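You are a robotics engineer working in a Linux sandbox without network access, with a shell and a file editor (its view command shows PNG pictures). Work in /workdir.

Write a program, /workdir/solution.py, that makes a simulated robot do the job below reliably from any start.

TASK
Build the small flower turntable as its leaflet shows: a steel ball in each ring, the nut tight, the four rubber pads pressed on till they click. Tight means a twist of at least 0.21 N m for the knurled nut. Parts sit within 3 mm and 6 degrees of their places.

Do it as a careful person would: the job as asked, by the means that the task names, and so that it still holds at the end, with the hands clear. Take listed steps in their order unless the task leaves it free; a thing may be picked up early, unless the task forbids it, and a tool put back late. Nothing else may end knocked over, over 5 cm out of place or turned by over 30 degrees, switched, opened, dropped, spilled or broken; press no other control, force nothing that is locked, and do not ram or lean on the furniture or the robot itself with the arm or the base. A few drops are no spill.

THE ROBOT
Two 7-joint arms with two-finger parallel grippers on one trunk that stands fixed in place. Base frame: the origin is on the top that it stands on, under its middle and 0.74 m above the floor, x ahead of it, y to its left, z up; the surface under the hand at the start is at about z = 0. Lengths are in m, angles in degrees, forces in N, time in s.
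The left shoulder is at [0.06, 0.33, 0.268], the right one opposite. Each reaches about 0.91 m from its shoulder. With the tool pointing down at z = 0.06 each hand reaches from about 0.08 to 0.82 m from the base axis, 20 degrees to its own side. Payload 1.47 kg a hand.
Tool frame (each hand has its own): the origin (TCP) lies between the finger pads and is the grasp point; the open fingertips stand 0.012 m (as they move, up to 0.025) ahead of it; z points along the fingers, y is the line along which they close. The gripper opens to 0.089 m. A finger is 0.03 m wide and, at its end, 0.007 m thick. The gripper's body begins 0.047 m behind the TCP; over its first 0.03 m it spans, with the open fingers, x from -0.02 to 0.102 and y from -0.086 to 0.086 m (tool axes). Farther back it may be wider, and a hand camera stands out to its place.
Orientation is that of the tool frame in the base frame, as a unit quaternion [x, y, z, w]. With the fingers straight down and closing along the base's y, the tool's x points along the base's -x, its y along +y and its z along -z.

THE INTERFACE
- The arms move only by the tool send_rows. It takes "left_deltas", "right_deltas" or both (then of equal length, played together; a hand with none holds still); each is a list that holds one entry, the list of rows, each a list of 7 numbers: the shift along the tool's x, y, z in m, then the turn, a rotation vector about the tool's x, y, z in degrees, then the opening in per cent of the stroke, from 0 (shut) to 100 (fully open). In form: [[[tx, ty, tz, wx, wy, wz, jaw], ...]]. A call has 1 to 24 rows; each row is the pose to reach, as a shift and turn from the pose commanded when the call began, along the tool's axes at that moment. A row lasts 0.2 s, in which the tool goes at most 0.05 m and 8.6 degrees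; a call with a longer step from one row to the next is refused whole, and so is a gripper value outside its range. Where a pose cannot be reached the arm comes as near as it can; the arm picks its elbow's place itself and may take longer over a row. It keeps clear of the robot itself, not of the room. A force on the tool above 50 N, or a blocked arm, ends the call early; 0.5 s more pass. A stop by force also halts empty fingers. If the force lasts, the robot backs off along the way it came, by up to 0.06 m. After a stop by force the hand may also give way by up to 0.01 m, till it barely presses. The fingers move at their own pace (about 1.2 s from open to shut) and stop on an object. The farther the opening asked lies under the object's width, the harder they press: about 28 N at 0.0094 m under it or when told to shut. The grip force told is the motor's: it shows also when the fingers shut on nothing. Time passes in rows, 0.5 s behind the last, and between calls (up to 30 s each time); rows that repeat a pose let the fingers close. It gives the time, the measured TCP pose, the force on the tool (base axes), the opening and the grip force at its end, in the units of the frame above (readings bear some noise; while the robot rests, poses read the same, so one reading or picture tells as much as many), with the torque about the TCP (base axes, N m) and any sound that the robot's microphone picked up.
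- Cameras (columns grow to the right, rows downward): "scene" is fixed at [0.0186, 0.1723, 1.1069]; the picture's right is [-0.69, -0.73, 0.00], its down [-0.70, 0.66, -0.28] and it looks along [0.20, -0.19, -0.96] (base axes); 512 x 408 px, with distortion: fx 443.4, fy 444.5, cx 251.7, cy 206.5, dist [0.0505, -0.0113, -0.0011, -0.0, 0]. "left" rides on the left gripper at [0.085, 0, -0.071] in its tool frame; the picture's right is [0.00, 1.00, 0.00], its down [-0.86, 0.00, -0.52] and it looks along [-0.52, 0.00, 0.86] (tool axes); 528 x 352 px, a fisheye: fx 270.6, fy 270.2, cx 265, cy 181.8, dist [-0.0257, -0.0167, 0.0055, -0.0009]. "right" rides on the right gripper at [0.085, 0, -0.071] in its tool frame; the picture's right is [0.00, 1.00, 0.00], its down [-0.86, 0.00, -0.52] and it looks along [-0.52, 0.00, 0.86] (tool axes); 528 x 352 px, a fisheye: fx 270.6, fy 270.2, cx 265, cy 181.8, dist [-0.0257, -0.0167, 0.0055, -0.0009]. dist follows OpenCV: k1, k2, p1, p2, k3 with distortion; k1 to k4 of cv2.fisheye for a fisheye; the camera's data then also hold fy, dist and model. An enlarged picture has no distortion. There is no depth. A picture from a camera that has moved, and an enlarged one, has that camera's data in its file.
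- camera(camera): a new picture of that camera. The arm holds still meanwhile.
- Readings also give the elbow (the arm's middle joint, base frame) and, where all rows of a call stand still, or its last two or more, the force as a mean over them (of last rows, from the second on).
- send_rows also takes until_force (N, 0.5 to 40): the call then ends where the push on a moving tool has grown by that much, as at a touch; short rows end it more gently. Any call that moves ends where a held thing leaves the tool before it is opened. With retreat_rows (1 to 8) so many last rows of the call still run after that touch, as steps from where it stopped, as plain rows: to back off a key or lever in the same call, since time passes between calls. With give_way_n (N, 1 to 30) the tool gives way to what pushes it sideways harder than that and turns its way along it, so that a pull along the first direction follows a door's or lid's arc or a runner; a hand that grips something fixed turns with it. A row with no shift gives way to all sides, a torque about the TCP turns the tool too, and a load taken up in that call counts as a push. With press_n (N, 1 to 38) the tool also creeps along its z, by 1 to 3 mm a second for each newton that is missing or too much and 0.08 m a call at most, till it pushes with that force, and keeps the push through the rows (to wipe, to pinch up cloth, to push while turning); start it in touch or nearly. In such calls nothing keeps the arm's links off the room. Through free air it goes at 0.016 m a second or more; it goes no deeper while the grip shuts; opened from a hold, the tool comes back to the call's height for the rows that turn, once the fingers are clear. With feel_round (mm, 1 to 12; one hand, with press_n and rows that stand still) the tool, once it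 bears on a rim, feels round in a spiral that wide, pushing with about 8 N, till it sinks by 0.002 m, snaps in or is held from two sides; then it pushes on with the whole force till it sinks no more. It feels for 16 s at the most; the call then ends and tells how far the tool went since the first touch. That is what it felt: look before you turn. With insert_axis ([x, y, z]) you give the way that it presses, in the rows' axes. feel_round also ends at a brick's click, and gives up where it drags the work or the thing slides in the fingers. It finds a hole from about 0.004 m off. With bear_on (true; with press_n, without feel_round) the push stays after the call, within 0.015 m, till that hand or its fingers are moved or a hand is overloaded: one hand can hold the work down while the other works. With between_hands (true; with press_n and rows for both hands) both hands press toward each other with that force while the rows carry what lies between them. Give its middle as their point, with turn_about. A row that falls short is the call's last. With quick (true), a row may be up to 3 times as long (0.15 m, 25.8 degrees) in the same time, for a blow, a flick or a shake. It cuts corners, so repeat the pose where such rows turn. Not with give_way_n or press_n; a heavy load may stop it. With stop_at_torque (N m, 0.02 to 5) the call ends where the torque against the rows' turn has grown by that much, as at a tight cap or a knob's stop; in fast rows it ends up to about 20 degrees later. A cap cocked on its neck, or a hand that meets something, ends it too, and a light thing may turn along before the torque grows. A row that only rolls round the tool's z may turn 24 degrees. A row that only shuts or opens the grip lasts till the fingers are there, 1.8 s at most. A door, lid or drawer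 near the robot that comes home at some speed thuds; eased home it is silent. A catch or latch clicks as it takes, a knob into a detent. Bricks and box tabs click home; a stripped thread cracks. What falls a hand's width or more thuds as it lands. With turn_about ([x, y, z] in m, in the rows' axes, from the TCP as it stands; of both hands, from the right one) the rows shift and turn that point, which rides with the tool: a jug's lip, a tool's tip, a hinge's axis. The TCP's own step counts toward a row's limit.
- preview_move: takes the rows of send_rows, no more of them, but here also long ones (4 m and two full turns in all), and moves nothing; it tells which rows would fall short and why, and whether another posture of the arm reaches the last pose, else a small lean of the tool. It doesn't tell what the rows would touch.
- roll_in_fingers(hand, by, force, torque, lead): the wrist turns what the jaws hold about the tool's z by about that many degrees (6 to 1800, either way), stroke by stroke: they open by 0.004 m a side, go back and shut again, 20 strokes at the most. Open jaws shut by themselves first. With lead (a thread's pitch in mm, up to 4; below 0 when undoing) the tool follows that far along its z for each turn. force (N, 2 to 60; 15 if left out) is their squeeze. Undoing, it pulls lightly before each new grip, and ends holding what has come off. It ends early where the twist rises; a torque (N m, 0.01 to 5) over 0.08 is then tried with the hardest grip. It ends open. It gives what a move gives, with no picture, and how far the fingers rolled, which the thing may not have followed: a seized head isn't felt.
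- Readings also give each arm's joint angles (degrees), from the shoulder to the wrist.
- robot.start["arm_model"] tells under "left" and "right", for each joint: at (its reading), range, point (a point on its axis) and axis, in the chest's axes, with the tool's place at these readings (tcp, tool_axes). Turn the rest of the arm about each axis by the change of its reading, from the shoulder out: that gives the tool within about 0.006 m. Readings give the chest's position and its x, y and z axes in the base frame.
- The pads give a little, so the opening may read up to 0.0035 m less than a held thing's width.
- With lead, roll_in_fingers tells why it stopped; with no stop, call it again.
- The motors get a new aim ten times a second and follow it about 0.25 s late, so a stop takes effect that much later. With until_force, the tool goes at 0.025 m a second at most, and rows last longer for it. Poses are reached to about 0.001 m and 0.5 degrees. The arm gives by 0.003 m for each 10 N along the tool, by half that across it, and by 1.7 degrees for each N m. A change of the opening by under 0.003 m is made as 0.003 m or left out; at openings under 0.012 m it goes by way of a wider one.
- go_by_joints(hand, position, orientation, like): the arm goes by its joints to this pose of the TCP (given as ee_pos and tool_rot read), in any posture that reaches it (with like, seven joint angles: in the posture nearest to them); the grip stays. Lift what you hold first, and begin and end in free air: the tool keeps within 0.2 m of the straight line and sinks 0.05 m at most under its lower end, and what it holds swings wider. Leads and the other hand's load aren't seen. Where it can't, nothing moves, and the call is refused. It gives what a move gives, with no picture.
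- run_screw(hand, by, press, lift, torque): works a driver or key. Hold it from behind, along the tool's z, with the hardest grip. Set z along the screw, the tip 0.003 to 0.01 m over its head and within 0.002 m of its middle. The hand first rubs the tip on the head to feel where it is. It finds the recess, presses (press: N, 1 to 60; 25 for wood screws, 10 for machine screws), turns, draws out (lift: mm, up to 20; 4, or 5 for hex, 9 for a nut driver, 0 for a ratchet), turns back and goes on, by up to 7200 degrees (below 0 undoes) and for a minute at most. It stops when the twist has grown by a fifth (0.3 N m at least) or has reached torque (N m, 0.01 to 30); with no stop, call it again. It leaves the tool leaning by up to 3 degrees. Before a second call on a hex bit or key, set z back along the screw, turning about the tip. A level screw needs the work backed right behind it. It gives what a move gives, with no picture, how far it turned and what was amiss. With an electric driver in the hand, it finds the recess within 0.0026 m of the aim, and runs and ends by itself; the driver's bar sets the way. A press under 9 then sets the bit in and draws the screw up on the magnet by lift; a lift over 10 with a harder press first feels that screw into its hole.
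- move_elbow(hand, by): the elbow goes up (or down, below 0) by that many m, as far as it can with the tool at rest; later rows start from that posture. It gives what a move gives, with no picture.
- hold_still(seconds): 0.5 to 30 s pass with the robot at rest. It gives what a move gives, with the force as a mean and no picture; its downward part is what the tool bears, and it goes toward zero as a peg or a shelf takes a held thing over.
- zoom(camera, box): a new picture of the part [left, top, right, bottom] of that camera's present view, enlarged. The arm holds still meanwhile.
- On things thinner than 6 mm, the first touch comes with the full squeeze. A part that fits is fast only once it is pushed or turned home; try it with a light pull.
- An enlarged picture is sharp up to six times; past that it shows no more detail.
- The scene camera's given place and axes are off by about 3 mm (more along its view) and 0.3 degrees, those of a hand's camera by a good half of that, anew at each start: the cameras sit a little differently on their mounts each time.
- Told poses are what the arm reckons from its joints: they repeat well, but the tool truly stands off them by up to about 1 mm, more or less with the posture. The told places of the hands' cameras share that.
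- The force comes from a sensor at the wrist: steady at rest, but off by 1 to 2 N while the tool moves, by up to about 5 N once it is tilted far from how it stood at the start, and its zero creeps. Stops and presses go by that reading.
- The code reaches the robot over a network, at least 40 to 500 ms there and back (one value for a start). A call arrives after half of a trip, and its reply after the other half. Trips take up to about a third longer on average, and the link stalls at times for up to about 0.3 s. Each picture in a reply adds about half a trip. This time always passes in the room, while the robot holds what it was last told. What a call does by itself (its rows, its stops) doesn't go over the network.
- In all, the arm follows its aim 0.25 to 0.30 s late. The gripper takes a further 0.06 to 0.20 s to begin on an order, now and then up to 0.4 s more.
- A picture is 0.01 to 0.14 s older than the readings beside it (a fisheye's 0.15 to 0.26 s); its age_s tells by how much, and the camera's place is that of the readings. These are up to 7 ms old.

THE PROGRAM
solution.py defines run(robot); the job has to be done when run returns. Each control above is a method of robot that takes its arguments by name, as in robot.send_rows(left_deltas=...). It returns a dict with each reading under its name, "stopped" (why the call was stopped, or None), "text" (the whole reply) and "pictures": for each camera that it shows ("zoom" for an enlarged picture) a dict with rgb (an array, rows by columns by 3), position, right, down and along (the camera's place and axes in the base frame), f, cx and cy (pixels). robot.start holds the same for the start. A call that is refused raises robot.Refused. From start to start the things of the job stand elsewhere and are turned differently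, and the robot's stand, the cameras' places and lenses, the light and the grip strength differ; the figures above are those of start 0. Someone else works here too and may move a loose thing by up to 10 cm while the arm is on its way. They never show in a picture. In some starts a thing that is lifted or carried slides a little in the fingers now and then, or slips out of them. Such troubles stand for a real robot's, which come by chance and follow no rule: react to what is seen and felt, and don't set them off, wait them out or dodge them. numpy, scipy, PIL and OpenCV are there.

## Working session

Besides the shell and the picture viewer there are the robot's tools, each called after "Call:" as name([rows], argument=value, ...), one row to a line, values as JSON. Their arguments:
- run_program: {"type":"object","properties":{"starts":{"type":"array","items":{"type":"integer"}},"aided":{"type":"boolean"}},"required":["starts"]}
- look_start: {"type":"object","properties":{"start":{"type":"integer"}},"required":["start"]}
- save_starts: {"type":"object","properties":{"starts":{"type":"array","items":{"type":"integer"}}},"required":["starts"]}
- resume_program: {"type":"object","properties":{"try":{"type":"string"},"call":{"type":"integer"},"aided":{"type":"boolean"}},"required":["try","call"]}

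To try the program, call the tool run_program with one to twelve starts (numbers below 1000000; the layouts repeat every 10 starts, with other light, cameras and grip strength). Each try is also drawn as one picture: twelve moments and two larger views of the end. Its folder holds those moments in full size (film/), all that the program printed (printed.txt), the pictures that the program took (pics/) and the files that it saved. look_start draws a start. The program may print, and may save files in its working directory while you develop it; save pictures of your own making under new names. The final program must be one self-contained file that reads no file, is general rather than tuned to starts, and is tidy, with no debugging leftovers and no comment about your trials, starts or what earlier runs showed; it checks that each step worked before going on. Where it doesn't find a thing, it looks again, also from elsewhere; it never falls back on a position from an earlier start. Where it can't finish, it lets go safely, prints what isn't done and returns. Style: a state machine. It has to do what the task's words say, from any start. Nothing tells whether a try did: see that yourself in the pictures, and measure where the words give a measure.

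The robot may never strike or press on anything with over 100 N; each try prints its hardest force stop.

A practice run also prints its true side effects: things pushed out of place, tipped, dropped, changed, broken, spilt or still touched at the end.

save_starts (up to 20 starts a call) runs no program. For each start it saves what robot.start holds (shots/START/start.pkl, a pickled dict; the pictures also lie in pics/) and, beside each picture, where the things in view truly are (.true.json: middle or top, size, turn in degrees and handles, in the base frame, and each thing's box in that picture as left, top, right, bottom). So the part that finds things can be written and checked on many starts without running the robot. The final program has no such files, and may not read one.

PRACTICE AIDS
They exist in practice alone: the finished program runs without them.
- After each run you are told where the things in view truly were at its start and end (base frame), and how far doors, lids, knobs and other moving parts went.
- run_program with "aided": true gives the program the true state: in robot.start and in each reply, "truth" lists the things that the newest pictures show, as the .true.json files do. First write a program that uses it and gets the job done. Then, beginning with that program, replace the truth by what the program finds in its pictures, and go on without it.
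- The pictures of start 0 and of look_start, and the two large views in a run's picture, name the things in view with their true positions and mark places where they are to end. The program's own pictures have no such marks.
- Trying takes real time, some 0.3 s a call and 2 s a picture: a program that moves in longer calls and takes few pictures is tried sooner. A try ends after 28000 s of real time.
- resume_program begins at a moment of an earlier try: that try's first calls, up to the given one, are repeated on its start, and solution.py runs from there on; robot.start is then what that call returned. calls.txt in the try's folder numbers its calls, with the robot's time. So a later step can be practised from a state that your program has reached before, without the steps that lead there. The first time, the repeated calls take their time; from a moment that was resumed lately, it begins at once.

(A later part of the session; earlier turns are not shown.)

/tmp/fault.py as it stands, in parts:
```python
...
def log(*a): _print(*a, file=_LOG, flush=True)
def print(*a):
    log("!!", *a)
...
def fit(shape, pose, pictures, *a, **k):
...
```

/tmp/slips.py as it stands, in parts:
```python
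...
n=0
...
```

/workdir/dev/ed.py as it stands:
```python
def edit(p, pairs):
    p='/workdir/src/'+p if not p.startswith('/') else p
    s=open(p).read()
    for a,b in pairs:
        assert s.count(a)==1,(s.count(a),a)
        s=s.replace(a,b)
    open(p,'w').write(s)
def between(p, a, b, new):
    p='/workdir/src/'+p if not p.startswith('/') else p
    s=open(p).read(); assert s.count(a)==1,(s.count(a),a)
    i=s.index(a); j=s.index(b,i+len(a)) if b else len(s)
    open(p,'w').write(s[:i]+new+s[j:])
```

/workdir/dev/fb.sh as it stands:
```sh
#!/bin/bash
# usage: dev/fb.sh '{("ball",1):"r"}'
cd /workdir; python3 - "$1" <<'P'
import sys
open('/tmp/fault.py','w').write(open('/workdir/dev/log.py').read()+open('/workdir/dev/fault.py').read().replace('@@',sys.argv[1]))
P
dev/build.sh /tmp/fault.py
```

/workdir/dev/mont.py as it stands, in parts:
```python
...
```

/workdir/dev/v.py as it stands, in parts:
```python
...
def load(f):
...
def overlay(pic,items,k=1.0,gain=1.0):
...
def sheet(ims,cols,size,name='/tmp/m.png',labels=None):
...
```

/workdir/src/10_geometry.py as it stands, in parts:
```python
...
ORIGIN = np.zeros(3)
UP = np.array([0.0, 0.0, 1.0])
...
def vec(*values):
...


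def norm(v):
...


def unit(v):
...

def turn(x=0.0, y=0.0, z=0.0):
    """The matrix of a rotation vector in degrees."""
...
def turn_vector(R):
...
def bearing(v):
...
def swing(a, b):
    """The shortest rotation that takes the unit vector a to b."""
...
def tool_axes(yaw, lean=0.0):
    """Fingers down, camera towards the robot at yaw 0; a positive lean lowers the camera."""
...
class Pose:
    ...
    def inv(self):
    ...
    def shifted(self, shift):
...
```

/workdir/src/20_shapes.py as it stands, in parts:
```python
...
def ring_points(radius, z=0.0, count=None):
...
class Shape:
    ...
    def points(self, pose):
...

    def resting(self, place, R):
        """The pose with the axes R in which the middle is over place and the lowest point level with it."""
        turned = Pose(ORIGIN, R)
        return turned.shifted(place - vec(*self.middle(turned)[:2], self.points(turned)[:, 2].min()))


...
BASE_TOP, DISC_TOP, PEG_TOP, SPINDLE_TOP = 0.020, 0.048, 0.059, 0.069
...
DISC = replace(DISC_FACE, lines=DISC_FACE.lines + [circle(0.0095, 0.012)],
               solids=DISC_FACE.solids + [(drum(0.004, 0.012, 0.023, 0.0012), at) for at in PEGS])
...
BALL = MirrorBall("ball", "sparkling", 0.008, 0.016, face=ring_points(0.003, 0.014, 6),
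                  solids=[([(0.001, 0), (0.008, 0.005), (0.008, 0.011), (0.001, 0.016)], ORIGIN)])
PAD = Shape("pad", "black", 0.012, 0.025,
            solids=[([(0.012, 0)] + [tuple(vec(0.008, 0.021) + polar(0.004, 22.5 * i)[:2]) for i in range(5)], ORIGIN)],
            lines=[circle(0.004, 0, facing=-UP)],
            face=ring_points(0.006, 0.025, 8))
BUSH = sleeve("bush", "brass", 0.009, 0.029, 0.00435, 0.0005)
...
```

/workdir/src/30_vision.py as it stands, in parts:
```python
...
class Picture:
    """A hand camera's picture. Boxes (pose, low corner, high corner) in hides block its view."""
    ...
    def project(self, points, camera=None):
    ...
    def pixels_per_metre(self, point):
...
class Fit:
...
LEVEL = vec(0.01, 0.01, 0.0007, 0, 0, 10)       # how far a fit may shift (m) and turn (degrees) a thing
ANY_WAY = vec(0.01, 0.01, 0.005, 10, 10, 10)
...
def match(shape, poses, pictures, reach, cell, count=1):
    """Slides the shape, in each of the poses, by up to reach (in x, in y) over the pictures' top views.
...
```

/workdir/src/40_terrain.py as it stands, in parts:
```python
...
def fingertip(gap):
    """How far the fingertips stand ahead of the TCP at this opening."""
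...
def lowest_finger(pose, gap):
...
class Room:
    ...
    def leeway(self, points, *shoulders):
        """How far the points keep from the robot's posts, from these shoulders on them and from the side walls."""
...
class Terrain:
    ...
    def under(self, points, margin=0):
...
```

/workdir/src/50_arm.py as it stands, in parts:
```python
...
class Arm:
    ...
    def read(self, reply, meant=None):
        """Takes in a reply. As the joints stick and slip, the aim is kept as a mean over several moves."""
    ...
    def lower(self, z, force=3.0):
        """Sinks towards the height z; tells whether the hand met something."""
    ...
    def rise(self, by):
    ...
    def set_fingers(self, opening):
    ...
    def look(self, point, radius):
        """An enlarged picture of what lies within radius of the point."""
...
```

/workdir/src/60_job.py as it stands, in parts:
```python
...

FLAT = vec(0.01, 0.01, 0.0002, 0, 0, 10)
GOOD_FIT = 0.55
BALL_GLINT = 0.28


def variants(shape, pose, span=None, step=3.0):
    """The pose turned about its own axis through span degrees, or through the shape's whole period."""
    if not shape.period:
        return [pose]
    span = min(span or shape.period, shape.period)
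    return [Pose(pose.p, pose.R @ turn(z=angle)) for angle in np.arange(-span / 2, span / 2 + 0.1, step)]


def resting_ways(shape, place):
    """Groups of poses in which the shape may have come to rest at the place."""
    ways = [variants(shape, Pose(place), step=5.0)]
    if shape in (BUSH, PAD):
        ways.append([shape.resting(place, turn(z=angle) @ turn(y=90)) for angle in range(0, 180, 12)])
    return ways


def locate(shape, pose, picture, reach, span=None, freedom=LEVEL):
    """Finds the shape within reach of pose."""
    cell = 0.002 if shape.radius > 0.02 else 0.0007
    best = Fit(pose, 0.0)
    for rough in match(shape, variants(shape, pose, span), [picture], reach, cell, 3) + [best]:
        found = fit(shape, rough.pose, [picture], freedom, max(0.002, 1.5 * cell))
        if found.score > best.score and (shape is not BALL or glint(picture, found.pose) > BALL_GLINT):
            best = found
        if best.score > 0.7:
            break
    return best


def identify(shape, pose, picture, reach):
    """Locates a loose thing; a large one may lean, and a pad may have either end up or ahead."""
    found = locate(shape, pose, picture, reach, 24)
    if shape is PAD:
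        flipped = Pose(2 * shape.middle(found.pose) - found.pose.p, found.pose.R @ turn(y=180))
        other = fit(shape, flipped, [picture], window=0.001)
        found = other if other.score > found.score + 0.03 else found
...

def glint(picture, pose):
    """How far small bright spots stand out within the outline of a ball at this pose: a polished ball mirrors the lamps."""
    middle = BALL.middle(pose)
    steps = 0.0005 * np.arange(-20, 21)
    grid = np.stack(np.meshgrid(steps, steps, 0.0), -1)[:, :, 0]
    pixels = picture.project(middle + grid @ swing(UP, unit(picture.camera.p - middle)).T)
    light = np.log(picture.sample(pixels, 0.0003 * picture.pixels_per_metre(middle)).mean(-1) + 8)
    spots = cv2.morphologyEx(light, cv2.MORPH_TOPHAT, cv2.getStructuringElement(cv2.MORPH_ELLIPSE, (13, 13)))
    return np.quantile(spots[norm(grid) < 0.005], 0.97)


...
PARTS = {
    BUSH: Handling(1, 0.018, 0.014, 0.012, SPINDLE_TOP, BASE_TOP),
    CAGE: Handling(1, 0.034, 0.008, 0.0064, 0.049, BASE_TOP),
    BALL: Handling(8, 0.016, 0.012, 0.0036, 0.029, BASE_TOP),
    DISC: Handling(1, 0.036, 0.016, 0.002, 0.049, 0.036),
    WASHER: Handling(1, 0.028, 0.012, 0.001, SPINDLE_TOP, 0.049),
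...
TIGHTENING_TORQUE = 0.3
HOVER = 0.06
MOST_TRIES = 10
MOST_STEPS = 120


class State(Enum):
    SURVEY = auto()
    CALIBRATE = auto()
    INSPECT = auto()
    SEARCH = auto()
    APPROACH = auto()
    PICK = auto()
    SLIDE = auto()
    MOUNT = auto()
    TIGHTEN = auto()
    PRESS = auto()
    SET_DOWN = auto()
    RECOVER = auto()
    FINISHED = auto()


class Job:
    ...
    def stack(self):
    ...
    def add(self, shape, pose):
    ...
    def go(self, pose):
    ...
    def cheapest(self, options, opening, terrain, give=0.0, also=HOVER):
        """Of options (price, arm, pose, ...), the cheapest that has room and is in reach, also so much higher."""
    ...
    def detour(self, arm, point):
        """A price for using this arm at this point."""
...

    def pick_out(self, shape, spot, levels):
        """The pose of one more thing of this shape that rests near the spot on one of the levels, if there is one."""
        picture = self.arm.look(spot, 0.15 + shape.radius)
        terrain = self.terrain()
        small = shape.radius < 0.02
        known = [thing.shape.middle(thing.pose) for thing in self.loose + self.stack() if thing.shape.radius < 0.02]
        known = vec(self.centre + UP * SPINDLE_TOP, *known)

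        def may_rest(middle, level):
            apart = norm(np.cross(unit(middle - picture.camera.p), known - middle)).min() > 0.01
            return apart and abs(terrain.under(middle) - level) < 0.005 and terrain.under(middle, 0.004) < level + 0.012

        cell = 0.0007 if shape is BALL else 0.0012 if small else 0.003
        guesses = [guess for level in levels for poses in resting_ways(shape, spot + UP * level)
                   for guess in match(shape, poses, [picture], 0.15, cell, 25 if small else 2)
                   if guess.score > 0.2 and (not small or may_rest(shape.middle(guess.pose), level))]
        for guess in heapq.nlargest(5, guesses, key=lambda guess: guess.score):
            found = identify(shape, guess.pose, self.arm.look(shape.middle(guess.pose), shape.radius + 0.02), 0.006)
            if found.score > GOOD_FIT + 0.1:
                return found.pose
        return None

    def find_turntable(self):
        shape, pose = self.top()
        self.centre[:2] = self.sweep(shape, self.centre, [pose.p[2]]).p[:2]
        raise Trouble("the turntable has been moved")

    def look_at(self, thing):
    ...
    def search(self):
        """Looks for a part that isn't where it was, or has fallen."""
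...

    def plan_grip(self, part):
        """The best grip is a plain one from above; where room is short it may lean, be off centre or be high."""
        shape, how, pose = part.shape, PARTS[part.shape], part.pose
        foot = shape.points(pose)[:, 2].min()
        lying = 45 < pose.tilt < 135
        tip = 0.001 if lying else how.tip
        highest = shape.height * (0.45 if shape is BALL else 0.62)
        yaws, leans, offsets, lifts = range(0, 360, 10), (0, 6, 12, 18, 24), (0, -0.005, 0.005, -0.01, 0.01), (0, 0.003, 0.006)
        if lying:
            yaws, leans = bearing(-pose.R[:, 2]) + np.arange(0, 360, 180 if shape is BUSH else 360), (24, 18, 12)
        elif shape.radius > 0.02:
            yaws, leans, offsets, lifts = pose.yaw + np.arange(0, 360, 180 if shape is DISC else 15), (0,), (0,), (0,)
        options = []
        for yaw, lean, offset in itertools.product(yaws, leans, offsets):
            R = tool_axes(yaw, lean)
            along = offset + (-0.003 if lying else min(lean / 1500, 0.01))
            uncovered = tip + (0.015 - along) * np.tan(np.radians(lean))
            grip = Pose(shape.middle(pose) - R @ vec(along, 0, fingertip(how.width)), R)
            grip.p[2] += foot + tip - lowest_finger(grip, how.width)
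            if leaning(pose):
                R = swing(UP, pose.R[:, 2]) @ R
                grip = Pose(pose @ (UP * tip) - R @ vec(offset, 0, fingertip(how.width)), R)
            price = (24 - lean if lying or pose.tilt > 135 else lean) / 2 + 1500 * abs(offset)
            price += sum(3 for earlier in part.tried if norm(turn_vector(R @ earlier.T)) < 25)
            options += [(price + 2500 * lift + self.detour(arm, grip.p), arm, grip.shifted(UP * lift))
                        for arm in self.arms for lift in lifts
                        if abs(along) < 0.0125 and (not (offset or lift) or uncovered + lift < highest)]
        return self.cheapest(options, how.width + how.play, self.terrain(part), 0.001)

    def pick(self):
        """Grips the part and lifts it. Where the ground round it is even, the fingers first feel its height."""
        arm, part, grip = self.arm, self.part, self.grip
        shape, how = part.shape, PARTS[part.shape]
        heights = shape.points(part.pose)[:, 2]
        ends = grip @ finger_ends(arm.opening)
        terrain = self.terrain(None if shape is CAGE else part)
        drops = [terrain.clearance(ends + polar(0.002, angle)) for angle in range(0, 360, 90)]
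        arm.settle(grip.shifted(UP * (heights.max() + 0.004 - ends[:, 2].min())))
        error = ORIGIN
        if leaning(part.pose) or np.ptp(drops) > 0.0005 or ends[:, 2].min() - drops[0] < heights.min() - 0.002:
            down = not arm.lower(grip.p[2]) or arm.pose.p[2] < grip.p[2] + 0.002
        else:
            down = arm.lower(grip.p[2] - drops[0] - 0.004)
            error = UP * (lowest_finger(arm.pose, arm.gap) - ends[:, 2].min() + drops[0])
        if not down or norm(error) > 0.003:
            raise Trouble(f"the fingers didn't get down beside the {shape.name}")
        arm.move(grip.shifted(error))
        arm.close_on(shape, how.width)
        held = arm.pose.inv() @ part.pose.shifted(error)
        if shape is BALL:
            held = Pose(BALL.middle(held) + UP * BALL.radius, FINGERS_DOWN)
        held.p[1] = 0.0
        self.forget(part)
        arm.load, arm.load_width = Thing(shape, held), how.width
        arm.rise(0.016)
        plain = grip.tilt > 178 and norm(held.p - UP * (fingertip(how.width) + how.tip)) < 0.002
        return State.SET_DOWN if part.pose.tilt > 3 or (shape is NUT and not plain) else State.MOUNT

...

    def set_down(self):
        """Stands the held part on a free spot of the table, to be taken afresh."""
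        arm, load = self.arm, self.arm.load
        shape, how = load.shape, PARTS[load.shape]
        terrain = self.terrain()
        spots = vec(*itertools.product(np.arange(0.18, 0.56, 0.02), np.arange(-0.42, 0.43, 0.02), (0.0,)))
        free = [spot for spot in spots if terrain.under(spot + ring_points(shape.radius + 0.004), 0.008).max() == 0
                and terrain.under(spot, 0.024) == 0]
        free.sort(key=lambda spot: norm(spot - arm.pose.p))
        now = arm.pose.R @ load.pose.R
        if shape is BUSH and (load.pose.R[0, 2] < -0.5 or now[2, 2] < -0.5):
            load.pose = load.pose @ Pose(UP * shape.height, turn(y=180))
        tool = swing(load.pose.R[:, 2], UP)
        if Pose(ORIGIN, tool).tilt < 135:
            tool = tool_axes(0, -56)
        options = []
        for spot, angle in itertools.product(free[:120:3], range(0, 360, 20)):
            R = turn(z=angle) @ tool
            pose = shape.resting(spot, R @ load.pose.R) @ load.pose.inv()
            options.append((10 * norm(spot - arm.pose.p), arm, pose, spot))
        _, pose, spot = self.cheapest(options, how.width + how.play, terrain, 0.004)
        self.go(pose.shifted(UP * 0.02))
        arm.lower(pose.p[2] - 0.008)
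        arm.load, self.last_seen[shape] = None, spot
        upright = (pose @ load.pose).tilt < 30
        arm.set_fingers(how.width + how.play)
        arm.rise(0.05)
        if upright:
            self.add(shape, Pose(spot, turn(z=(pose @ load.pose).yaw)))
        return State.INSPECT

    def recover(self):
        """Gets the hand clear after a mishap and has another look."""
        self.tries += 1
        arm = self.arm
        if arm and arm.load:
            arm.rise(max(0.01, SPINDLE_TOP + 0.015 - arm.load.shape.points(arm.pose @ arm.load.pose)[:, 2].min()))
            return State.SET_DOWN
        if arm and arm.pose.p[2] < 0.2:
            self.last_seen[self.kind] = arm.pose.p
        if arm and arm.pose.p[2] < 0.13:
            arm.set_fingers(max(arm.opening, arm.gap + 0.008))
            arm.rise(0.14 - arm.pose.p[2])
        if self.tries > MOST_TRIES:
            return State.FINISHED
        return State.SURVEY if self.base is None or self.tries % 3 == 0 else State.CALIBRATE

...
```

```bash
cd /workdir; f(){ awk "/$2/{c++} c>=1" runs/$1/log.txt | sed 's/ F=.*sw=/ sw=/; s/the commanded pose.*//; s/ moved \[[^]]*\]//' | cut -c1-130; }; f 031_start25 "FAULT pad share 0.74" | grep -v "score 0.[0-4]\|== calib\|== insp\|== recov\|disc score" | awk '/== (approach|search|pick|set_down|mount|survey)|!!|pad score/ || /out of reach|fell short|stopped/' | head -60
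```

```text
!! FAULT pad share 0.74 at [408.44 -53.01  85.79] t=953.8
!! MOUNT: the pad slipped out of the fingers.
    fit#190 pad score 1.00 at [426.12 -12.61  48.14] yaw 0.0 tilt 0.0
    fit#192 pad score 1.00 at [307.14 -70.61  47.87] yaw 0.0 tilt 0.0
== approach pad t=959.1
== search pad t=959.1
    fit#198 pad score 0.54 at [402.72 -46.69  48.01] yaw 0.0 tilt 0.0
    fit#199 pad score 0.53 at [404.26 -43.99  47.38] yaw 0.0 tilt 0.0
    fit#200 pad score 0.50 at [396.57 -47.95  48.1 ] yaw 0.0 tilt 0.0
    fit#209 pad score 0.53 at [336.89 -51.58  59.94] yaw 70.0 tilt 90.0
    fit#210 pad score 0.51 at [330.79 -49.4   60.25] yaw 70.4 tilt 90.0
    fit#218 pad score 0.60 at [349.76 -36.13  59.36] yaw -198.7 tilt 90.0
    fit#219 pad score 0.55 at [350.99 -32.98  60.76] yaw -198.0 tilt 90.0
    fit#222 pad score 0.67 at [326.15 -27.87  59.18] yaw -199.8 tilt 90.0
== approach pad t=971.5
    fit#223 pad score 0.50 at [339.65 -38.1   59.21] yaw -196.2 tilt 90.0
    fit#227 pad score 0.53 at [363.12 -44.35  58.68] yaw -194.5 tilt 90.0
!! The pad isn't where it was; looking for it.
== approach pad t=976.9
== search pad t=976.9
    fit#233 pad score 0.55 at [332.04 -46.94  60.66] yaw 71.1 tilt 90.0
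    fit#236 pad score 0.55 at [332.04 -46.94  60.66] yaw 71.1 tilt 90.0
    fit#257 pad score 0.62 at [339.88 -24.83  61.27] yaw 70.9 tilt 90.0
    fit#258 pad score 0.57 at [339.77 -23.39  48.57] yaw 0.0 tilt 0.0
    fit#261 pad score 0.56 at [339.78 -23.39  48.6 ] yaw 0.0 tilt 0.0
    fit#278 pad score 0.68 at [401.98 -46.01  48.41] yaw 0.0 tilt 0.0
    fit#279 pad score 0.59 at [404.12 -45.39  46.98] yaw 0.0 tilt 0.0
    fit#280 pad score 0.59 at [400.01 -46.    48.35] yaw 0.0 tilt 0.0
    fit#281 pad score 0.59 at [404.12 -45.39  46.98] yaw 0.0 tilt 0.0
== approach pad t=993.9
    fit#283 pad score 0.58 at [397.54 -47.25  47.84] yaw 0.0 tilt 0.0
    fit#284 pad score 0.59 at [397.57 -47.23  47.85] yaw 0.0 tilt 0.0
    fit#285 pad score 0.59 at [396.18 -47.49  49.77] yaw 0.0 tilt 0.0
== pick pad t=999.8
  1004.3 l send_ n=6 {'until_force': 3.0} p=[397.6 -46.8  93.7] gap=35.6 sw=-22 q4,7=[118, -99] out=0.361 stopped in row 6 (left h
!! PICK: the left arm didn't get through: out of reach.
== survey pad t=1008.2
    fit#290 pad score 1.00 at [425.21 -13.52  48.14] yaw 0.0 tilt 0.0
    fit#292 pad score 1.00 at [306.19 -71.88  47.9 ] yaw 0.0 tilt 0.0
== approach pad t=1059.0
== search pad t=1059.0
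    fit#293 pad score 0.59 at [333.49 -44.61  60.74] yaw 71.1 tilt 90.0
    fit#294 pad score 0.58 at [334.88 -40.53  61.01] yaw 71.0 tilt 90.0
    fit#297 pad score 0.50 at [341.51 -21.43  61.85] yaw 71.0 tilt 90.0
    fit#298 pad score 0.59 at [337.21 -34.11  47.85] yaw 0.0 tilt 0.0
    fit#301 pad score 0.59 at [337.22 -34.12  47.88] yaw 0.0 tilt 0.0
    fit#318 pad score 0.55 at [330.35 -45.53  59.35] yaw 71.6 tilt 90.0
    fit#319 pad score 0.53 at [330.91 -43.86  59.15] yaw 71.4 tilt 90.0
    fit#349 pad score 0.61 at [399.79 -48.8   49.18] yaw 0.0 tilt 0.0
    fit#350 pad score 0.51 at [403.73 -45.97  46.8 ] yaw 0.0 tilt 0.0
    fit#351 pad score 0.51 at [403.73 -45.97  46.8 ] yaw 0.0 tilt 0.0
    fit#383 pad score 0.58 at [ 294.21 -362.07   12.05] yaw -1.8 tilt 90.0
    fit#448 pad score 0.71 at [-71.71  17.62  11.97] yaw 82.8 tilt 90.0
== approach pad t=1105.1
!! APPROACH: there is no room or reach for the hand.
    fit#452 pad score 1.00 at [426.66 -11.78  47.79] yaw 0.0 tilt 0.0
    fit#454 pad score 1.00 at [307.71 -70.09  47.66] yaw 0.0 tilt 0.0
== approach pad t=1109.3
!! APPROACH: there is no room or reach for the hand.
    fit#457 pad score 1.00 at [426.06 -12.71  48.41] yaw 0.0 tilt 0.0
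```

```bash
cd /workdir; f(){ awk "/$2/{c++} c>=1" runs/$1/log.txt | sed 's/ F=.*sw=/ sw=/; s/the commanded pose.*//; s/ moved \[[^]]*\]//' | cut -c1-130; }; f 031_start31 "FAULT pad" | grep -v "score 0.[0-2]\|== calib\|== insp\|== recov\|disc score" | awk '/== (approach|search|pick|set_down|mount|survey)|!!|pad score/ || /out of reach|fell short|stopped/' | head -50
```

```text
!! FAULT pad share 0.46 at [305.45 113.71  60.96] t=1097.4
!! MOUNT: the pad slipped out of the fingers.
    fit#278 pad score 0.90 at [306.93  23.4   49.01] yaw 0.0 tilt 0.0
== approach pad t=1103.4
== search pad t=1103.4
    fit#280 pad score 0.33 at [216.18  24.22  47.79] yaw 0.0 tilt 0.0
    fit#281 pad score 0.32 at [221.82  32.4   47.86] yaw 0.0 tilt 0.0
    fit#282 pad score 0.41 at [218.89  26.88  48.16] yaw 0.0 tilt 0.0
    fit#284 pad score 0.69 at [264.19 -10.21  60.6 ] yaw 56.4 tilt 90.0
    fit#285 pad score 0.53 at [261.26 -14.67  60.18] yaw 56.3 tilt 90.0
    fit#286 pad score 0.39 at [261.66 -11.21  59.96] yaw 54.7 tilt 90.0
    fit#287 pad score 0.41 at [259.89 -16.72  60.1 ] yaw 56.3 tilt 90.0
    fit#288 pad score 0.41 at [277.54   9.9   60.76] yaw 56.4 tilt 90.0
== approach pad t=1111.0
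!! APPROACH: there is no room or reach for the hand.
    fit#293 pad score 1.00 at [308.05  24.07  48.29] yaw 0.0 tilt 0.0
== approach pad t=1115.4
!! APPROACH: there is no room or reach for the hand.
== survey pad t=1115.4
    fit#298 pad score 1.00 at [308.06  23.73  48.61] yaw 0.0 tilt 0.0
== approach pad t=1165.6
    fit#299 pad score 0.35 at [314.19 137.39   0.18] yaw 0.0 tilt 0.0
    fit#300 pad score 0.31 at [311.58 136.48   0.93] yaw 0.0 tilt 0.0
    fit#301 pad score 0.37 at [314.87 137.83   0.74] yaw 0.0 tilt 0.0
!! The pad isn't where it was; looking for it.
== approach pad t=1177.8
== search pad t=1177.8
    fit#304 pad score 0.66 at [214.03  23.42  60.3 ] yaw 56.6 tilt 90.0
    fit#305 pad score 0.54 at [211.18  19.09  59.97] yaw 56.6 tilt 90.0
    fit#306 pad score 0.43 at [217.84  19.96  60.03] yaw 69.9 tilt 90.0
    fit#308 pad score 0.39 at [227.27  43.3   60.21] yaw 56.2 tilt 90.0
== approach pad t=1188.6
!! APPROACH: there is no room or reach for the hand.
    fit#313 pad score 1.00 at [308.4   24.45  48.33] yaw 0.0 tilt 0.0
== approach pad t=1192.8
!! APPROACH: there is no room or reach for the hand.
== survey pad t=1192.8
    fit#318 pad score 1.00 at [308.5   23.67  48.65] yaw 0.0 tilt 0.0
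== approach pad t=1241.5
    fit#319 pad score 0.44 at [314.2  138.39   0.86] yaw 0.0 tilt 0.0
    fit#320 pad score 0.35 at [310.91 137.59   0.55] yaw 0.0 tilt 0.0
    fit#321 pad score 0.38 at [315.25 138.48   0.32] yaw 0.0 tilt 0.0
!! The pad isn't where it was; looking for it.
== approach pad t=1253.8
== search pad t=1253.8
    fit#324 pad score 0.43 at [264.95 -11.63  60.38] yaw 56.3 tilt 90.0
    fit#325 pad score 0.44 at [261.84 -16.22  60.03] yaw 56.2 tilt 90.0
    fit#327 pad score 0.44 at [261.84 -16.23  60.03] yaw 56.2 tilt 90.0
    fit#328 pad score 0.36 at [275.7    4.44  60.23] yaw 56.1 tilt 90.0
    fit#329 pad score 0.44 at [299.12 131.9   11.33] yaw 15.6 tilt 90.0
```

```bash
cd /workdir; python3 dev/mont.py /tmp/m.png 4 1.2 330 runs/031_start31/f{284,299,329}_pad.jpg runs/031_start25/f{222,278,283,448}_pad.jpg $(grep -B3 "no room" runs/031_start23/log.txt | head -0) $(awk '/FAULT pad share 0.64/{c++} c>=1' runs/031_start23/log.txt | grep "pad score" | grep "tilt 9\|tilt 8" | sort -k4 -r | head -5 | sed 's/.*fit#\([0-9]*\).*/runs\/031_start23\/f\1_pad.jpg/')
```

```text
(no output)
```

View /tmp/m.png

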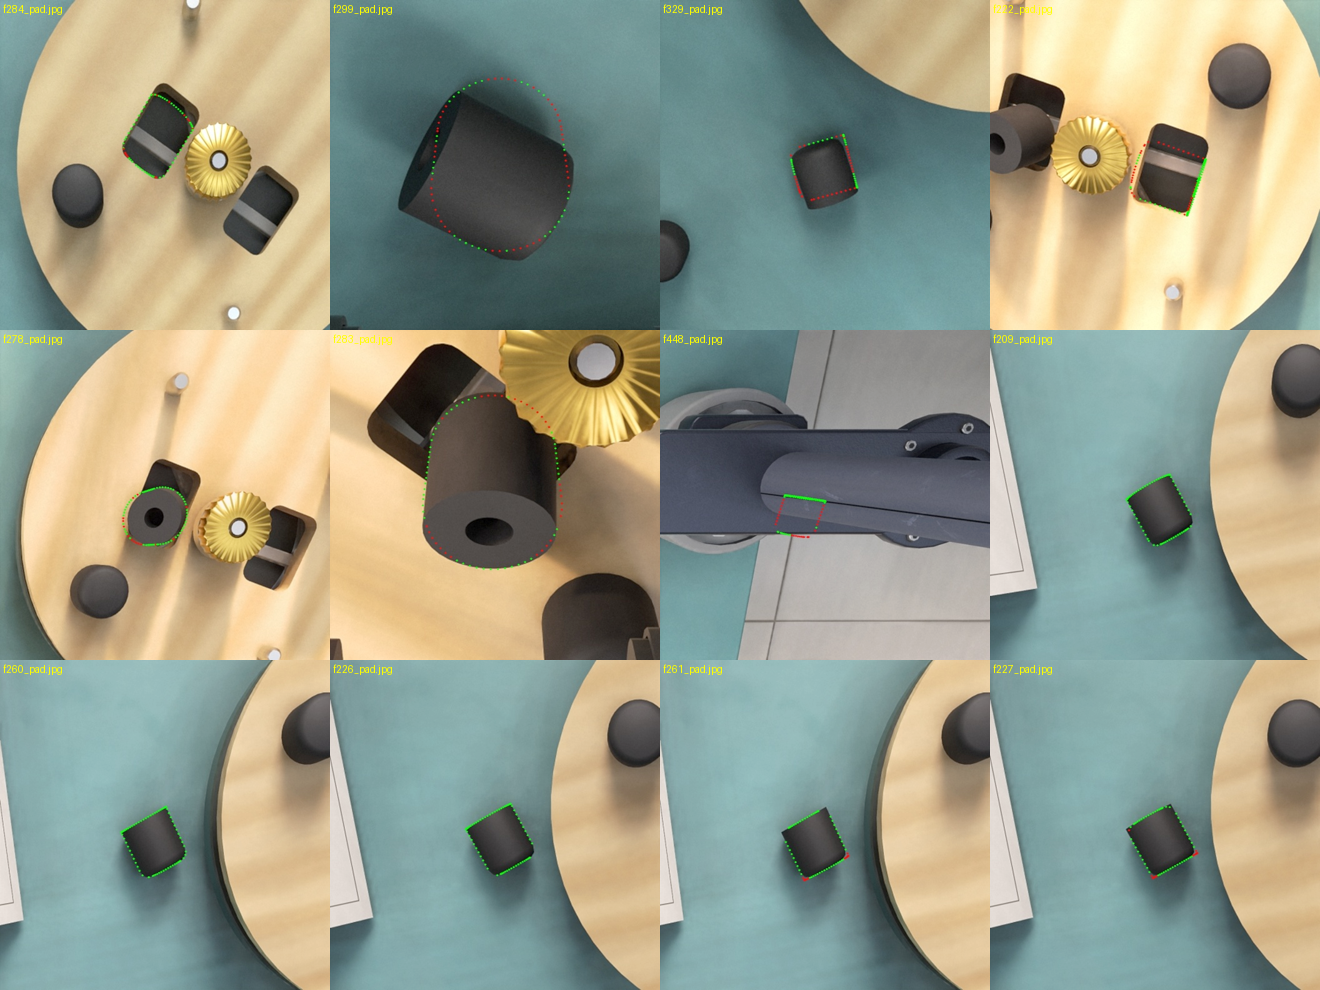

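```bash
cd /workdir; for f in runs/*/printed.txt; do awk -v f=$f '/FAULT/{fa=1;next} /slipped|left the tool|shifted/{ if(!fa) print f": "substr($0,1,110); fa=0}' $f; done; python3 /tmp/slips.py | tail -14 | cut -c1-150
```

```text
runs/012_start5/printed.txt:    STOP cage 53.3 [ 0.3562 -0.0576  0.1208] 0.0231 stopped in row 9 (right hand): the held thing left the tool
runs/012_start5/printed.txt:    STOP ball4 155.6 [ 0.3111 -0.4282  0.1017] 0.0048 stopped in row 3 (right hand): the held thing left the to
runs/020_start24/printed.txt: MOUNT: the nut slipped out of the fingers.
runs/023_start22/printed.txt: PICK: the washer slipped out of the fingers.
runs/024_start29/printed.txt: MOUNT: the washer slipped out of the fingers.
runs/026_start21/printed.txt: MOUNT: the cage slipped out of the fingers.
runs/027_start22/printed.txt: MOUNT: the disc slipped out of the fingers.
runs/028_start34/printed.txt: MOUNT: the washer slipped out of the fingers.
runs/030_start29/printed.txt: MOUNT: the disc slipped out of the fingers.
runs/031_start20/printed.txt: PICK: the bush slipped out of the fingers.
runs/031_start20/printed.txt: PICK: the cage slipped out of the fingers.
         516.8 r send_ n=12  p=[ 411.9 -151.7   92.4] gap=17.3 stopped in row 6 (right hand): the held thing left the tool; the commanded pose is now 
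030_start29 MOUNT: the disc slipped out of the fingers.
         482.2 r send_ n=1  p=[249.  289.   26.6] gap=36.0  
         483.2 r send_ n=2  p=[248.6 288.4  42.6] gap=36.0  
         485.3 r send_ n=13  p=[248.4 189.1 103.2] gap=25.2 stopped in row 7 (right hand): the held thing left the tool; the commanded pose is now the
031_start20 PICK: the bush slipped out of the fingers.
         134.3 r send_ n=1  p=[425.3   5.4  37.1] gap=32.0  
         135.8 r send_ n=1  p=[425.4   5.3  36.9] gap=17.9  
         137.3 r send_ n=2  p=[426.4   5.1  53.7] gap=8.3 stopped in row 2 (right hand): the held thing left the tool; the commanded pose is now the 
031_start20 PICK: the cage slipped out of the fingers.
         244.4 l send_ n=1  p=[ 258.6 -102.3   31.2] gap=41.9  
         245.9 l send_ n=1  p=[ 258.4 -103.1   31.8] gap=32.8  
         247.0 l send_ n=2  p=[ 258.7 -102.4   47.3] gap=22.7 stopped in row 2 (left hand): the held thing left the tool; the commanded pose is now th
42
```

```bash
cd /workdir; cat > /tmp/t10.py <<'E'
import re,glob,numpy as np,collections
S=collections.defaultdict(list)
for f in glob.glob('/workdir/runs/0[23]*/log.txt'):
    st='';best={}
    for a in open(f).read().splitlines()+['== end x']:
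        if a.startswith('=='):
            n=a.split()[1]
            if (st,n) in(('approach','pick'),('search','approach')):
                for k,v in best.items(): S[st,k].append(v)
            st=n;best={}
        m=re.search(r'fit#\d+ (.*) score (\S+)',a)
        if m: best[m[1]]=max(best.get(m[1],0),float(m[2]))
for k,v in sorted(S.items()): print(k,len(v),np.sort(v)[:9],np.median(v))
E
python3 /tmp/t10.py
```

```text
('approach', 'ball') 31 [0.7  0.7  0.72 0.74 0.79 0.8  0.81 0.81 0.81] 0.85
('approach', 'ball block') 241 [0.9  0.93 0.94 0.95 0.95 0.95 0.96 0.96 0.96] 1.0
('approach', 'bush') 42 [0.85 0.92 0.92 0.92 0.93 0.93 0.93 0.94 0.94] 0.95
('approach', 'cage') 34 [0.87 0.88 0.89 0.89 0.89 0.89 0.89 0.89 0.89] 0.89
('approach', 'disc') 32 [0.85 0.88 0.89 0.89 0.89 0.89 0.89 0.89 0.9 ] 0.92
('approach', 'nut') 27 [0.87 0.9  0.9  0.9  0.91 0.91 0.91 0.92 0.92] 0.93
('approach', 'pad') 92 [0.57 0.59 0.64 0.99 1.   1.   1.   1.   1.  ] 1.0
('approach', 'washer') 31 [0.88 0.89 0.9  0.91 0.91 0.91 0.92 0.93 0.93] 0.96
('search', 'ball') 28 [0.68 0.68 0.68 0.69 0.69 0.69 0.69 0.69 0.7 ] 0.73
('search', 'bush') 9 [0.67 0.69 0.7  0.7  0.71 0.71 0.73 0.73 0.76] 0.71
('search', 'cage') 2 [0.91 0.91] 0.91
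('search', 'disc') 3 [0.84 0.86 0.92] 0.86
('search', 'nut') 5 [0.7  0.73 0.83 0.87 0.87] 0.83
('search', 'pad') 34 [0.66 0.66 0.66 0.67 0.67 0.68 0.69 0.69 0.7 ] 1.0
('search', 'washer') 8 [0.66 0.67 0.68 0.69 0.7  0.71 0.71 0.81] 0.695
```

```bash
cd /workdir; python3 - <<'E'
exec(open('/workdir/dev/ed.py').read())
between('60_job.py','FLAT = vec(','def glint(','''FLAT = vec(0.01, 0.01, 0.0002, 0, 0, 10)
GOOD_FIT = 0.55
GOOD_FIT_FROM_AFAR = {BALL: 0.5, PAD: 0.8}
BALL_GLINT = 0.28


def leaning(pose):
    return 3 < pose.tilt < 45


def lying(pose):
    return 45 <= pose.tilt < 135


def variants(shape, pose, span=360, step=3.0):
    """The pose turned on the spot through span degrees, or till the shape looks the same again."""
    period, axis, step = (180, UP, 11.0) if lying(pose) else (shape.period, pose.R[:, 2], step)
    span, middle = min(span, period), shape.middle(pose)
    turns = [turn(*axis * angle) for angle in np.arange(-span / 2, span / 2 + 0.1, step)]
    return [Pose(middle + R @ (pose.p - middle), R @ pose.R) for R in turns]


def resting_ways(shape, place, yaws=(0,)):
    """The poses in which the shape may have come to rest at the place: upright, or fallen over towards the yaws."""
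    return [Pose(place)] + [shape.resting(place, turn(z=yaw) @ turn(y=90)) for yaw in yaws if shape in (BUSH, PAD)]


def locate(shape, pose, picture, reach, span=360, freedom=LEVEL):
    """Finds the shape within reach of pose."""
    cell = 0.002 if shape.radius > 0.02 else 0.0007
    best = Fit(pose, 0.0)
    for rough in match(shape, variants(shape, pose, span), [picture], reach, cell, 3) + [best]:
        found = fit(shape, rough.pose, [picture], freedom, max(0.002, 1.5 * cell))
        if found.score > best.score and (shape is not BALL or glint(picture, found.pose) > BALL_GLINT):
            best = found
        if best.score > 0.7:
            break
    return best


def identify(shape, pose, picture, reach):
    """Locates a loose thing, which may lean or have fallen over; a pad may have either end up or ahead."""
    def better(found, other, lead):
        return other if other.score > found.score + lead else found

    def either_end(found):
        flipped = Pose(2 * shape.middle(found.pose) - found.pose.p, found.pose.R @ turn(y=180))
        return better(found, fit(shape, flipped, [picture], window=0.001), 0.02) if shape is PAD else found

    found = either_end(locate(shape, pose, picture, reach, 24))
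    if shape in (BUSH, PAD) and found.score < 0.85:
        place = vec(*shape.middle(pose)[:2], shape.points(pose)[:, 2].min())
        for way in resting_ways(shape, place, (0, 45, 90, 135)):
            found = better(found, either_end(locate(shape, way, picture, reach, 44)), 0.03)
    if shape is not BALL and 0.25 < found.score < 0.8:
        found = better(found, fit(shape, found.pose, [picture], ANY_WAY, min(0.008, shape.radius / 4)), 0.15)
    if found.pose.tilt < 3:
        found.pose.R = turn(z=found.pose.yaw)
    if not leaning(found.pose) and not leaning(pose):
        found.pose.p[2] += shape.points(pose)[:, 2].min() - shape.points(found.pose)[:, 2].min()
    return found


''')
between('60_job.py','    def pick_out(self','    def find_turntable','''    def pick_out(self, shape, spot, levels):
        """The pose of one more thing of this shape that rests near the spot on one of the levels, if there is one."""
        picture = self.arm.look(spot, 0.15 + shape.radius)
        terrain = self.terrain()
        small = shape.radius < 0.02
        taken = [(thing.shape.middle(thing.pose), thing.shape.radius) for thing in self.loose + self.stack()]
        taken = [entry for entry in taken if entry[1] < 0.02] + [(self.centre + UP * SPINDLE_TOP, 0.008)]

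        def is_free(middle, level):
            sight = unit(middle - picture.camera.p)
            return (all(norm(np.cross(sight, other - middle)) > radius + 0.002 for other, radius in taken)
                    and abs(terrain.under(middle) - level) < 0.005 and self.room.leeway(middle[None]) > 0
                    or level == DISC_TOP and norm((middle - self.centre)[:2]) < 0)

        cell = 0.0007 if shape is BALL else 0.0012 if small else 0.003
        guesses = [(guess, level) for level in levels for way in resting_ways(shape, spot + UP * level)
                   for guess in match(shape, variants(shape, way, step=5.0), [picture], 0.15, cell, 25 if small else 2)]
        for guess, level in sorted(guesses, key=lambda entry: -entry[0].score):
            middle = shape.middle(guess.pose)
            if guess.score > 0.2 and (not small or is_free(middle, level)):
                found = identify(shape, guess.pose, self.arm.look(middle, shape.radius + 0.02), 0.006)
                if found.score > GOOD_FIT_FROM_AFAR.get(shape, 0.62):
                    return found.pose
                taken.append((middle, 0.002))
        return None

''')
edit('60_job.py',[('''
                    or level == DISC_TOP and norm((middle - self.centre)[:2]) < 0)''',')')])
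E
cat > /tmp/t11.py <<'E'
exec(open('/workdir/dev/v.py').read())
def pic_near(run,p,zmin,zmax,after):
    out=[]
    for f in sorted(glob.glob(f'/workdir/runs/{run}/pics/*_zoom.json')):
        if int(f.split('/')[-1][:3])<after: continue
        d=json.load(open(f))
        if zmin<d['position'][2]<zmax and d['f']>600:
            P=Picture(load(f[:-5]+'.png'),table=vec(-0.3,0.05)); 
            if norm(P.project(p)-264)<60 and P.pixels_per_metre(p)>3000: out.append(P)
    return out
ims=[];lab=[]
for run,p,z0,z1,after in (('031_start31',vec(.311,.137,0),0.1,0.3,560),('031_start31',vec(.305,.135,0),0.3,0.5,560),('031_start25',vec(.400,-.046,0.048),0.3,0.5,500),('031_start25',vec(.398,-.047,0.048),0.1,0.3,500),('031_start31',vec(.264,-.010,0.048),0.3,0.5,560),('031_start31',vec(.214,.023,0.048),0.3,0.5,560),('031_start23',vec(.364,.08,0),0.1,0.3,480),('031_start25',vec(.459,-.198,0),0.1,0.5,800)):
    for P in pic_near(run,p+UP*0.012,z0,z1,after)[:1]:
        t=time.time(); f=identify(PAD,Pose(p),P,0.014 if z1<0.4 else 0.006)
        print(run,PAD.middle(f.pose),round(f.score,2),round(f.pose.tilt),round(time.time()-t,1)); ims.append(overlay(P,[(PAD,f.pose)],1,1.3)); lab.append(f'{f.score:.2f} {f.pose.tilt:.0f}')
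sheet(ims,4,330,labels=lab)
E
python3 /tmp/t11.py
```

```text
031_start31 [0.3112 0.1346 0.012 ] 0.93 90 1.3
031_start31 [0.3098 0.1377 0.012 ] 1.0 90 1.3
031_start25 [ 0.4049 -0.043   0.0605] 0.78 0 1.6
031_start25 [ 0.3997 -0.0477  0.0562] 0.76 30 1.7
031_start31 [ 0.2673 -0.0086  0.06  ] 0.55 90 1.6
031_start31 [0.2211 0.0201 0.06  ] 0.61 90 1.6
031_start23 [0.3629 0.0796 0.012 ] 0.75 90 1.3
031_start25 [ 0.4607 -0.2015  0.012 ] 0.73 90 1.7
```

View /tmp/m.png

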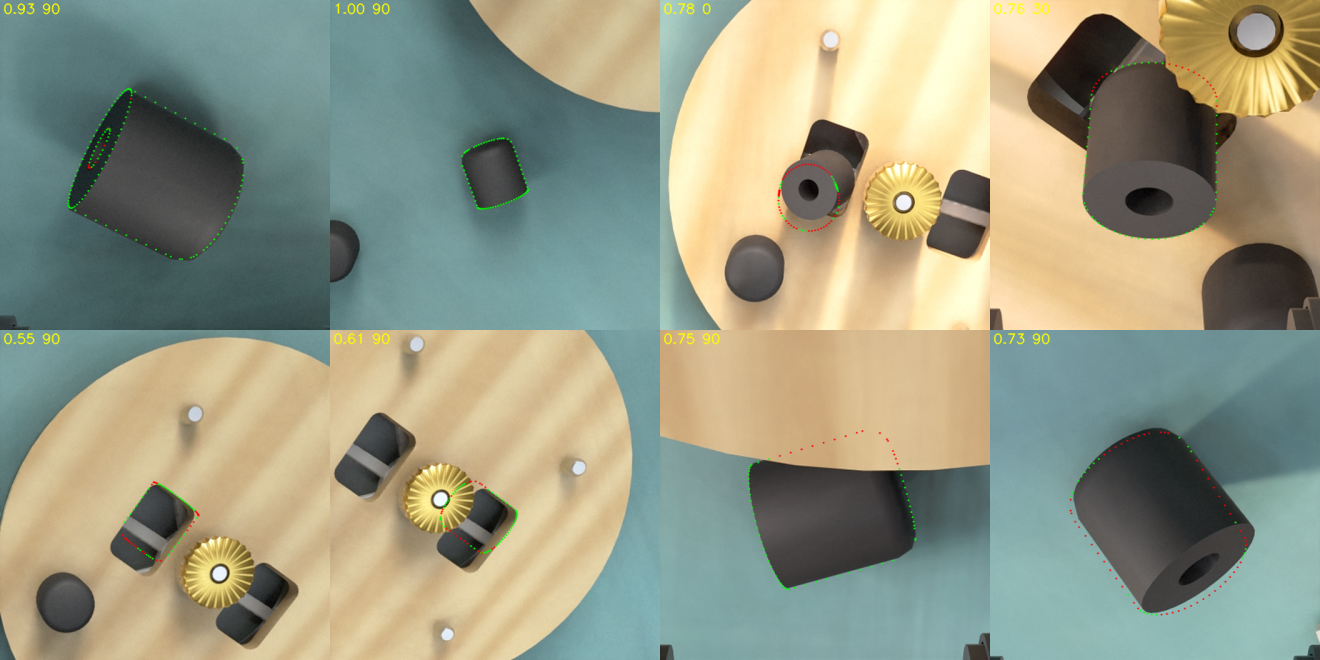

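```bash
cd /workdir; python3 - <<'E'
exec(open('/workdir/dev/ed.py').read())
edit('60_job.py',[('''    if shape is not BALL and 0.25 < found.score < 0.8:
        found = better(found, fit(shape, found.pose, [picture], ANY_WAY, min(0.008, shape.radius / 4)), 0.15)
    if found.pose.tilt < 3:
        found.pose.R = turn(z=found.pose.yaw)
    if not leaning(found.pose) and not leaning(pose):
        found.pose.p[2] += shape.points(pose)[:, 2].min() - shape.points(found.pose)[:, 2].min()
''','''    found.pose.p[2] += shape.foot(pose) - shape.foot(found.pose)
    if shape is not BALL and found.score < 0.8:
        found = better(found, fit(shape, found.pose, [picture], ANY_WAY, min(0.008, shape.radius / 4)), 0.15)
    if found.pose.tilt < 3:
        found.pose.R = turn(z=found.pose.yaw)
'''),
("vec(*shape.middle(pose)[:2], shape.points(pose)[:, 2].min())","vec(*shape.middle(pose)[:2], shape.foot(pose))"),
("PAD: 0.8}","PAD: 0.74}"),
("SPINDLE_TOP + 0.015 - arm.load.shape.points(arm.pose @ arm.load.pose)[:, 2].min()))","SPINDLE_TOP + 0.015 - arm.load.shape.foot(arm.pose @ arm.load.pose)))"),
])
edit('20_shapes.py',[('''    def resting(self''','''    def foot(self, pose):
        return self.points(pose)[:, 2].min()

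    def resting(self'''),("self.points(turned)[:, 2].min()))","self.foot(turned)))")])
between('60_job.py','    def plan_grip(self','    def pick(self','''    def plan_grip(self, part):
        """The best grip is a plain one from above; where room is short it may lean, be off centre or be high.

        For a part that has fallen over, the best grip is one in which the wrist can stand it up.
        """
        shape, how, pose = part.shape, PARTS[part.shape], part.pose
        foot, tip = shape.foot(pose), 0.001 if lying(pose) else how.tip
        highest = shape.height * (0.45 if shape is BALL else 0.62)
        yaws, leans, offsets, lifts = range(0, 360, 10), (0, 6, 12, 18, 24), (0, -0.005, 0.005, -0.01, 0.01), (0, 0.003, 0.006)
        if lying(pose):
            yaws = bearing(pose.R[:, 2]) + np.arange(0, 360, 90 if shape is PAD else 180)
        elif shape.radius > 0.02:
            yaws, leans, offsets, lifts = pose.yaw + np.arange(0, 360, 180 if shape is DISC else 15), (0,), (0,), (0,)
        options = []
        for yaw, lean, offset in itertools.product(yaws, leans, offsets):
            R = tool_axes(yaw, lean)
            along = offset + (-0.003 if lying(pose) else min(lean / 1500, 0.01))
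            uncovered = tip + (0.015 - along) * np.tan(np.radians(lean))
            grip = Pose(shape.middle(pose) - R @ vec(along, 0, fingertip(how.width)), R)
            grip.p[2] += foot + tip - lowest_finger(grip, how.width)
            if leaning(pose):
                R = swing(UP, pose.R[:, 2]) @ R
                grip = Pose(pose @ (UP * tip) - R @ vec(offset, 0, fingertip(how.width)), R)
            price = (lean if pose.tilt < 45 else tilt_tipped_back(shape, R.T @ pose.R)) / 2 + 1500 * abs(offset)
            price += sum(3 for earlier in part.tried if norm(turn_vector(R @ earlier.T)) < 25)
            options += [(price + 2500 * lift + self.detour(arm, grip.p), arm, grip.shifted(UP * lift))
                        for arm in self.arms for lift in lifts
                        if abs(along) < 0.0125 and (not (offset or lift) or uncovered + lift < highest)]
        return self.cheapest(options, how.width + how.play, self.terrain(part), 0.001)

''')
between('60_job.py','    def set_down(self','    def recover(self','''    def set_down(self):
        """Puts the held part on a free spot of the table, as upright as the grip allows, to be taken afresh."""
        arm, load = self.arm, self.arm.load
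        shape, how = load.shape, PARTS[load.shape]
        tool, tilt = swing(load.pose.R[:, 2], UP), 0.0
        if Pose(ORIGIN, tool).tilt < 135:
            tool, tilt = TIPPED_BACK, tilt_tipped_back(shape, load.pose.R)
        if tilt > 30 and lying(arm.pose @ load.pose):
            tool = arm.pose.R
        terrain = self.terrain()
        spots = vec(*itertools.product(np.arange(0.18, 0.56, 0.02), np.arange(-0.42, 0.43, 0.02), (0.0,)))
        free = [spot for spot in spots if terrain.under(spot + ring_points(shape.radius + 0.004), 0.008).max() == 0
                and terrain.under(spot, 0.024) == 0]
        free.sort(key=lambda spot: norm(spot - arm.pose.p) + (tilt > 30 and terrain.under(spot, 0.11) > 0.024))
        options = [(rank / 30, arm, shape.resting(spot, turn(z=angle) @ tool @ load.pose.R) @ load.pose.inv(), spot)
                   for rank, spot in enumerate(free[:120:3]) for angle in range(0, 360, 20)]
        _, pose, spot = self.cheapest(options, how.width + how.play, terrain, 0.004)
        self.go(pose.shifted(UP * 0.02))
        arm.lower(pose.p[2] - 0.008)
        arm.load = None
        self.add(shape, Pose(spot, turn(z=(pose @ load.pose).yaw)))
        arm.set_fingers(how.width + how.play)
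        arm.rise(0.05)
        return State.INSPECT

''')
edit('60_job.py',[('''HOVER = 0.06
''','''HOVER = 0.06
TIPPED_BACK = tool_axes(0, -56)
'''),('''class State(Enum):''','''def tilt_tipped_back(shape, held_axes):
    """The tilt that is left to a held part when the hand tips back as far as it can. A bush stands on either end."""
    tilt = Pose(ORIGIN, TIPPED_BACK @ held_axes).tilt
    return min(tilt, 180 - tilt) if shape is BUSH else tilt


class State(Enum):''')])
E
dev/fb.sh '{("pad",1):0.62,("pad",4):0.52,("pad",8):0.7}'; python3 /tmp/t11.py
```

```text
1743 solution.py
031_start31 [0.3112 0.1346 0.012 ] 0.93 90 1.3
031_start31 [0.3098 0.1377 0.012 ] 1.0 90 1.3
031_start25 [ 0.4049 -0.043   0.0398] 0.78 0 1.7
031_start25 [ 0.3997 -0.0477  0.0562] 0.77 30 1.8
031_start31 [ 0.2673 -0.0086  0.06  ] 0.55 90 1.7
031_start31 [0.2211 0.0201 0.06  ] 0.61 90 1.7
031_start23 [0.3629 0.0796 0.012 ] 0.75 90 1.4
031_start25 [ 0.4607 -0.2015  0.012 ] 0.73 90 1.6
```

```bash
cd /workdir; python3 - <<'E'
exec(open('/workdir/dev/ed.py').read())
edit('60_job.py',[('''    found.pose.p[2] += shape.foot(pose) - shape.foot(found.pose)
    if shape is not BALL''','''    if shape is not BALL'''),
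('''        found.pose.R = turn(z=found.pose.yaw)
    return found
''','''        found.pose.R = turn(z=found.pose.yaw)
    if not (leaning(pose) or leaning(found.pose)):
        found.pose.p[2] += shape.foot(pose) - shape.foot(found.pose)
    return found
''')])
E
dev/fb.sh '{("bush",1):0.45,("pad",1):0.62,("pad",5):0.52,("pad",8):0.7}'
```

```text
1744 solution.py
```

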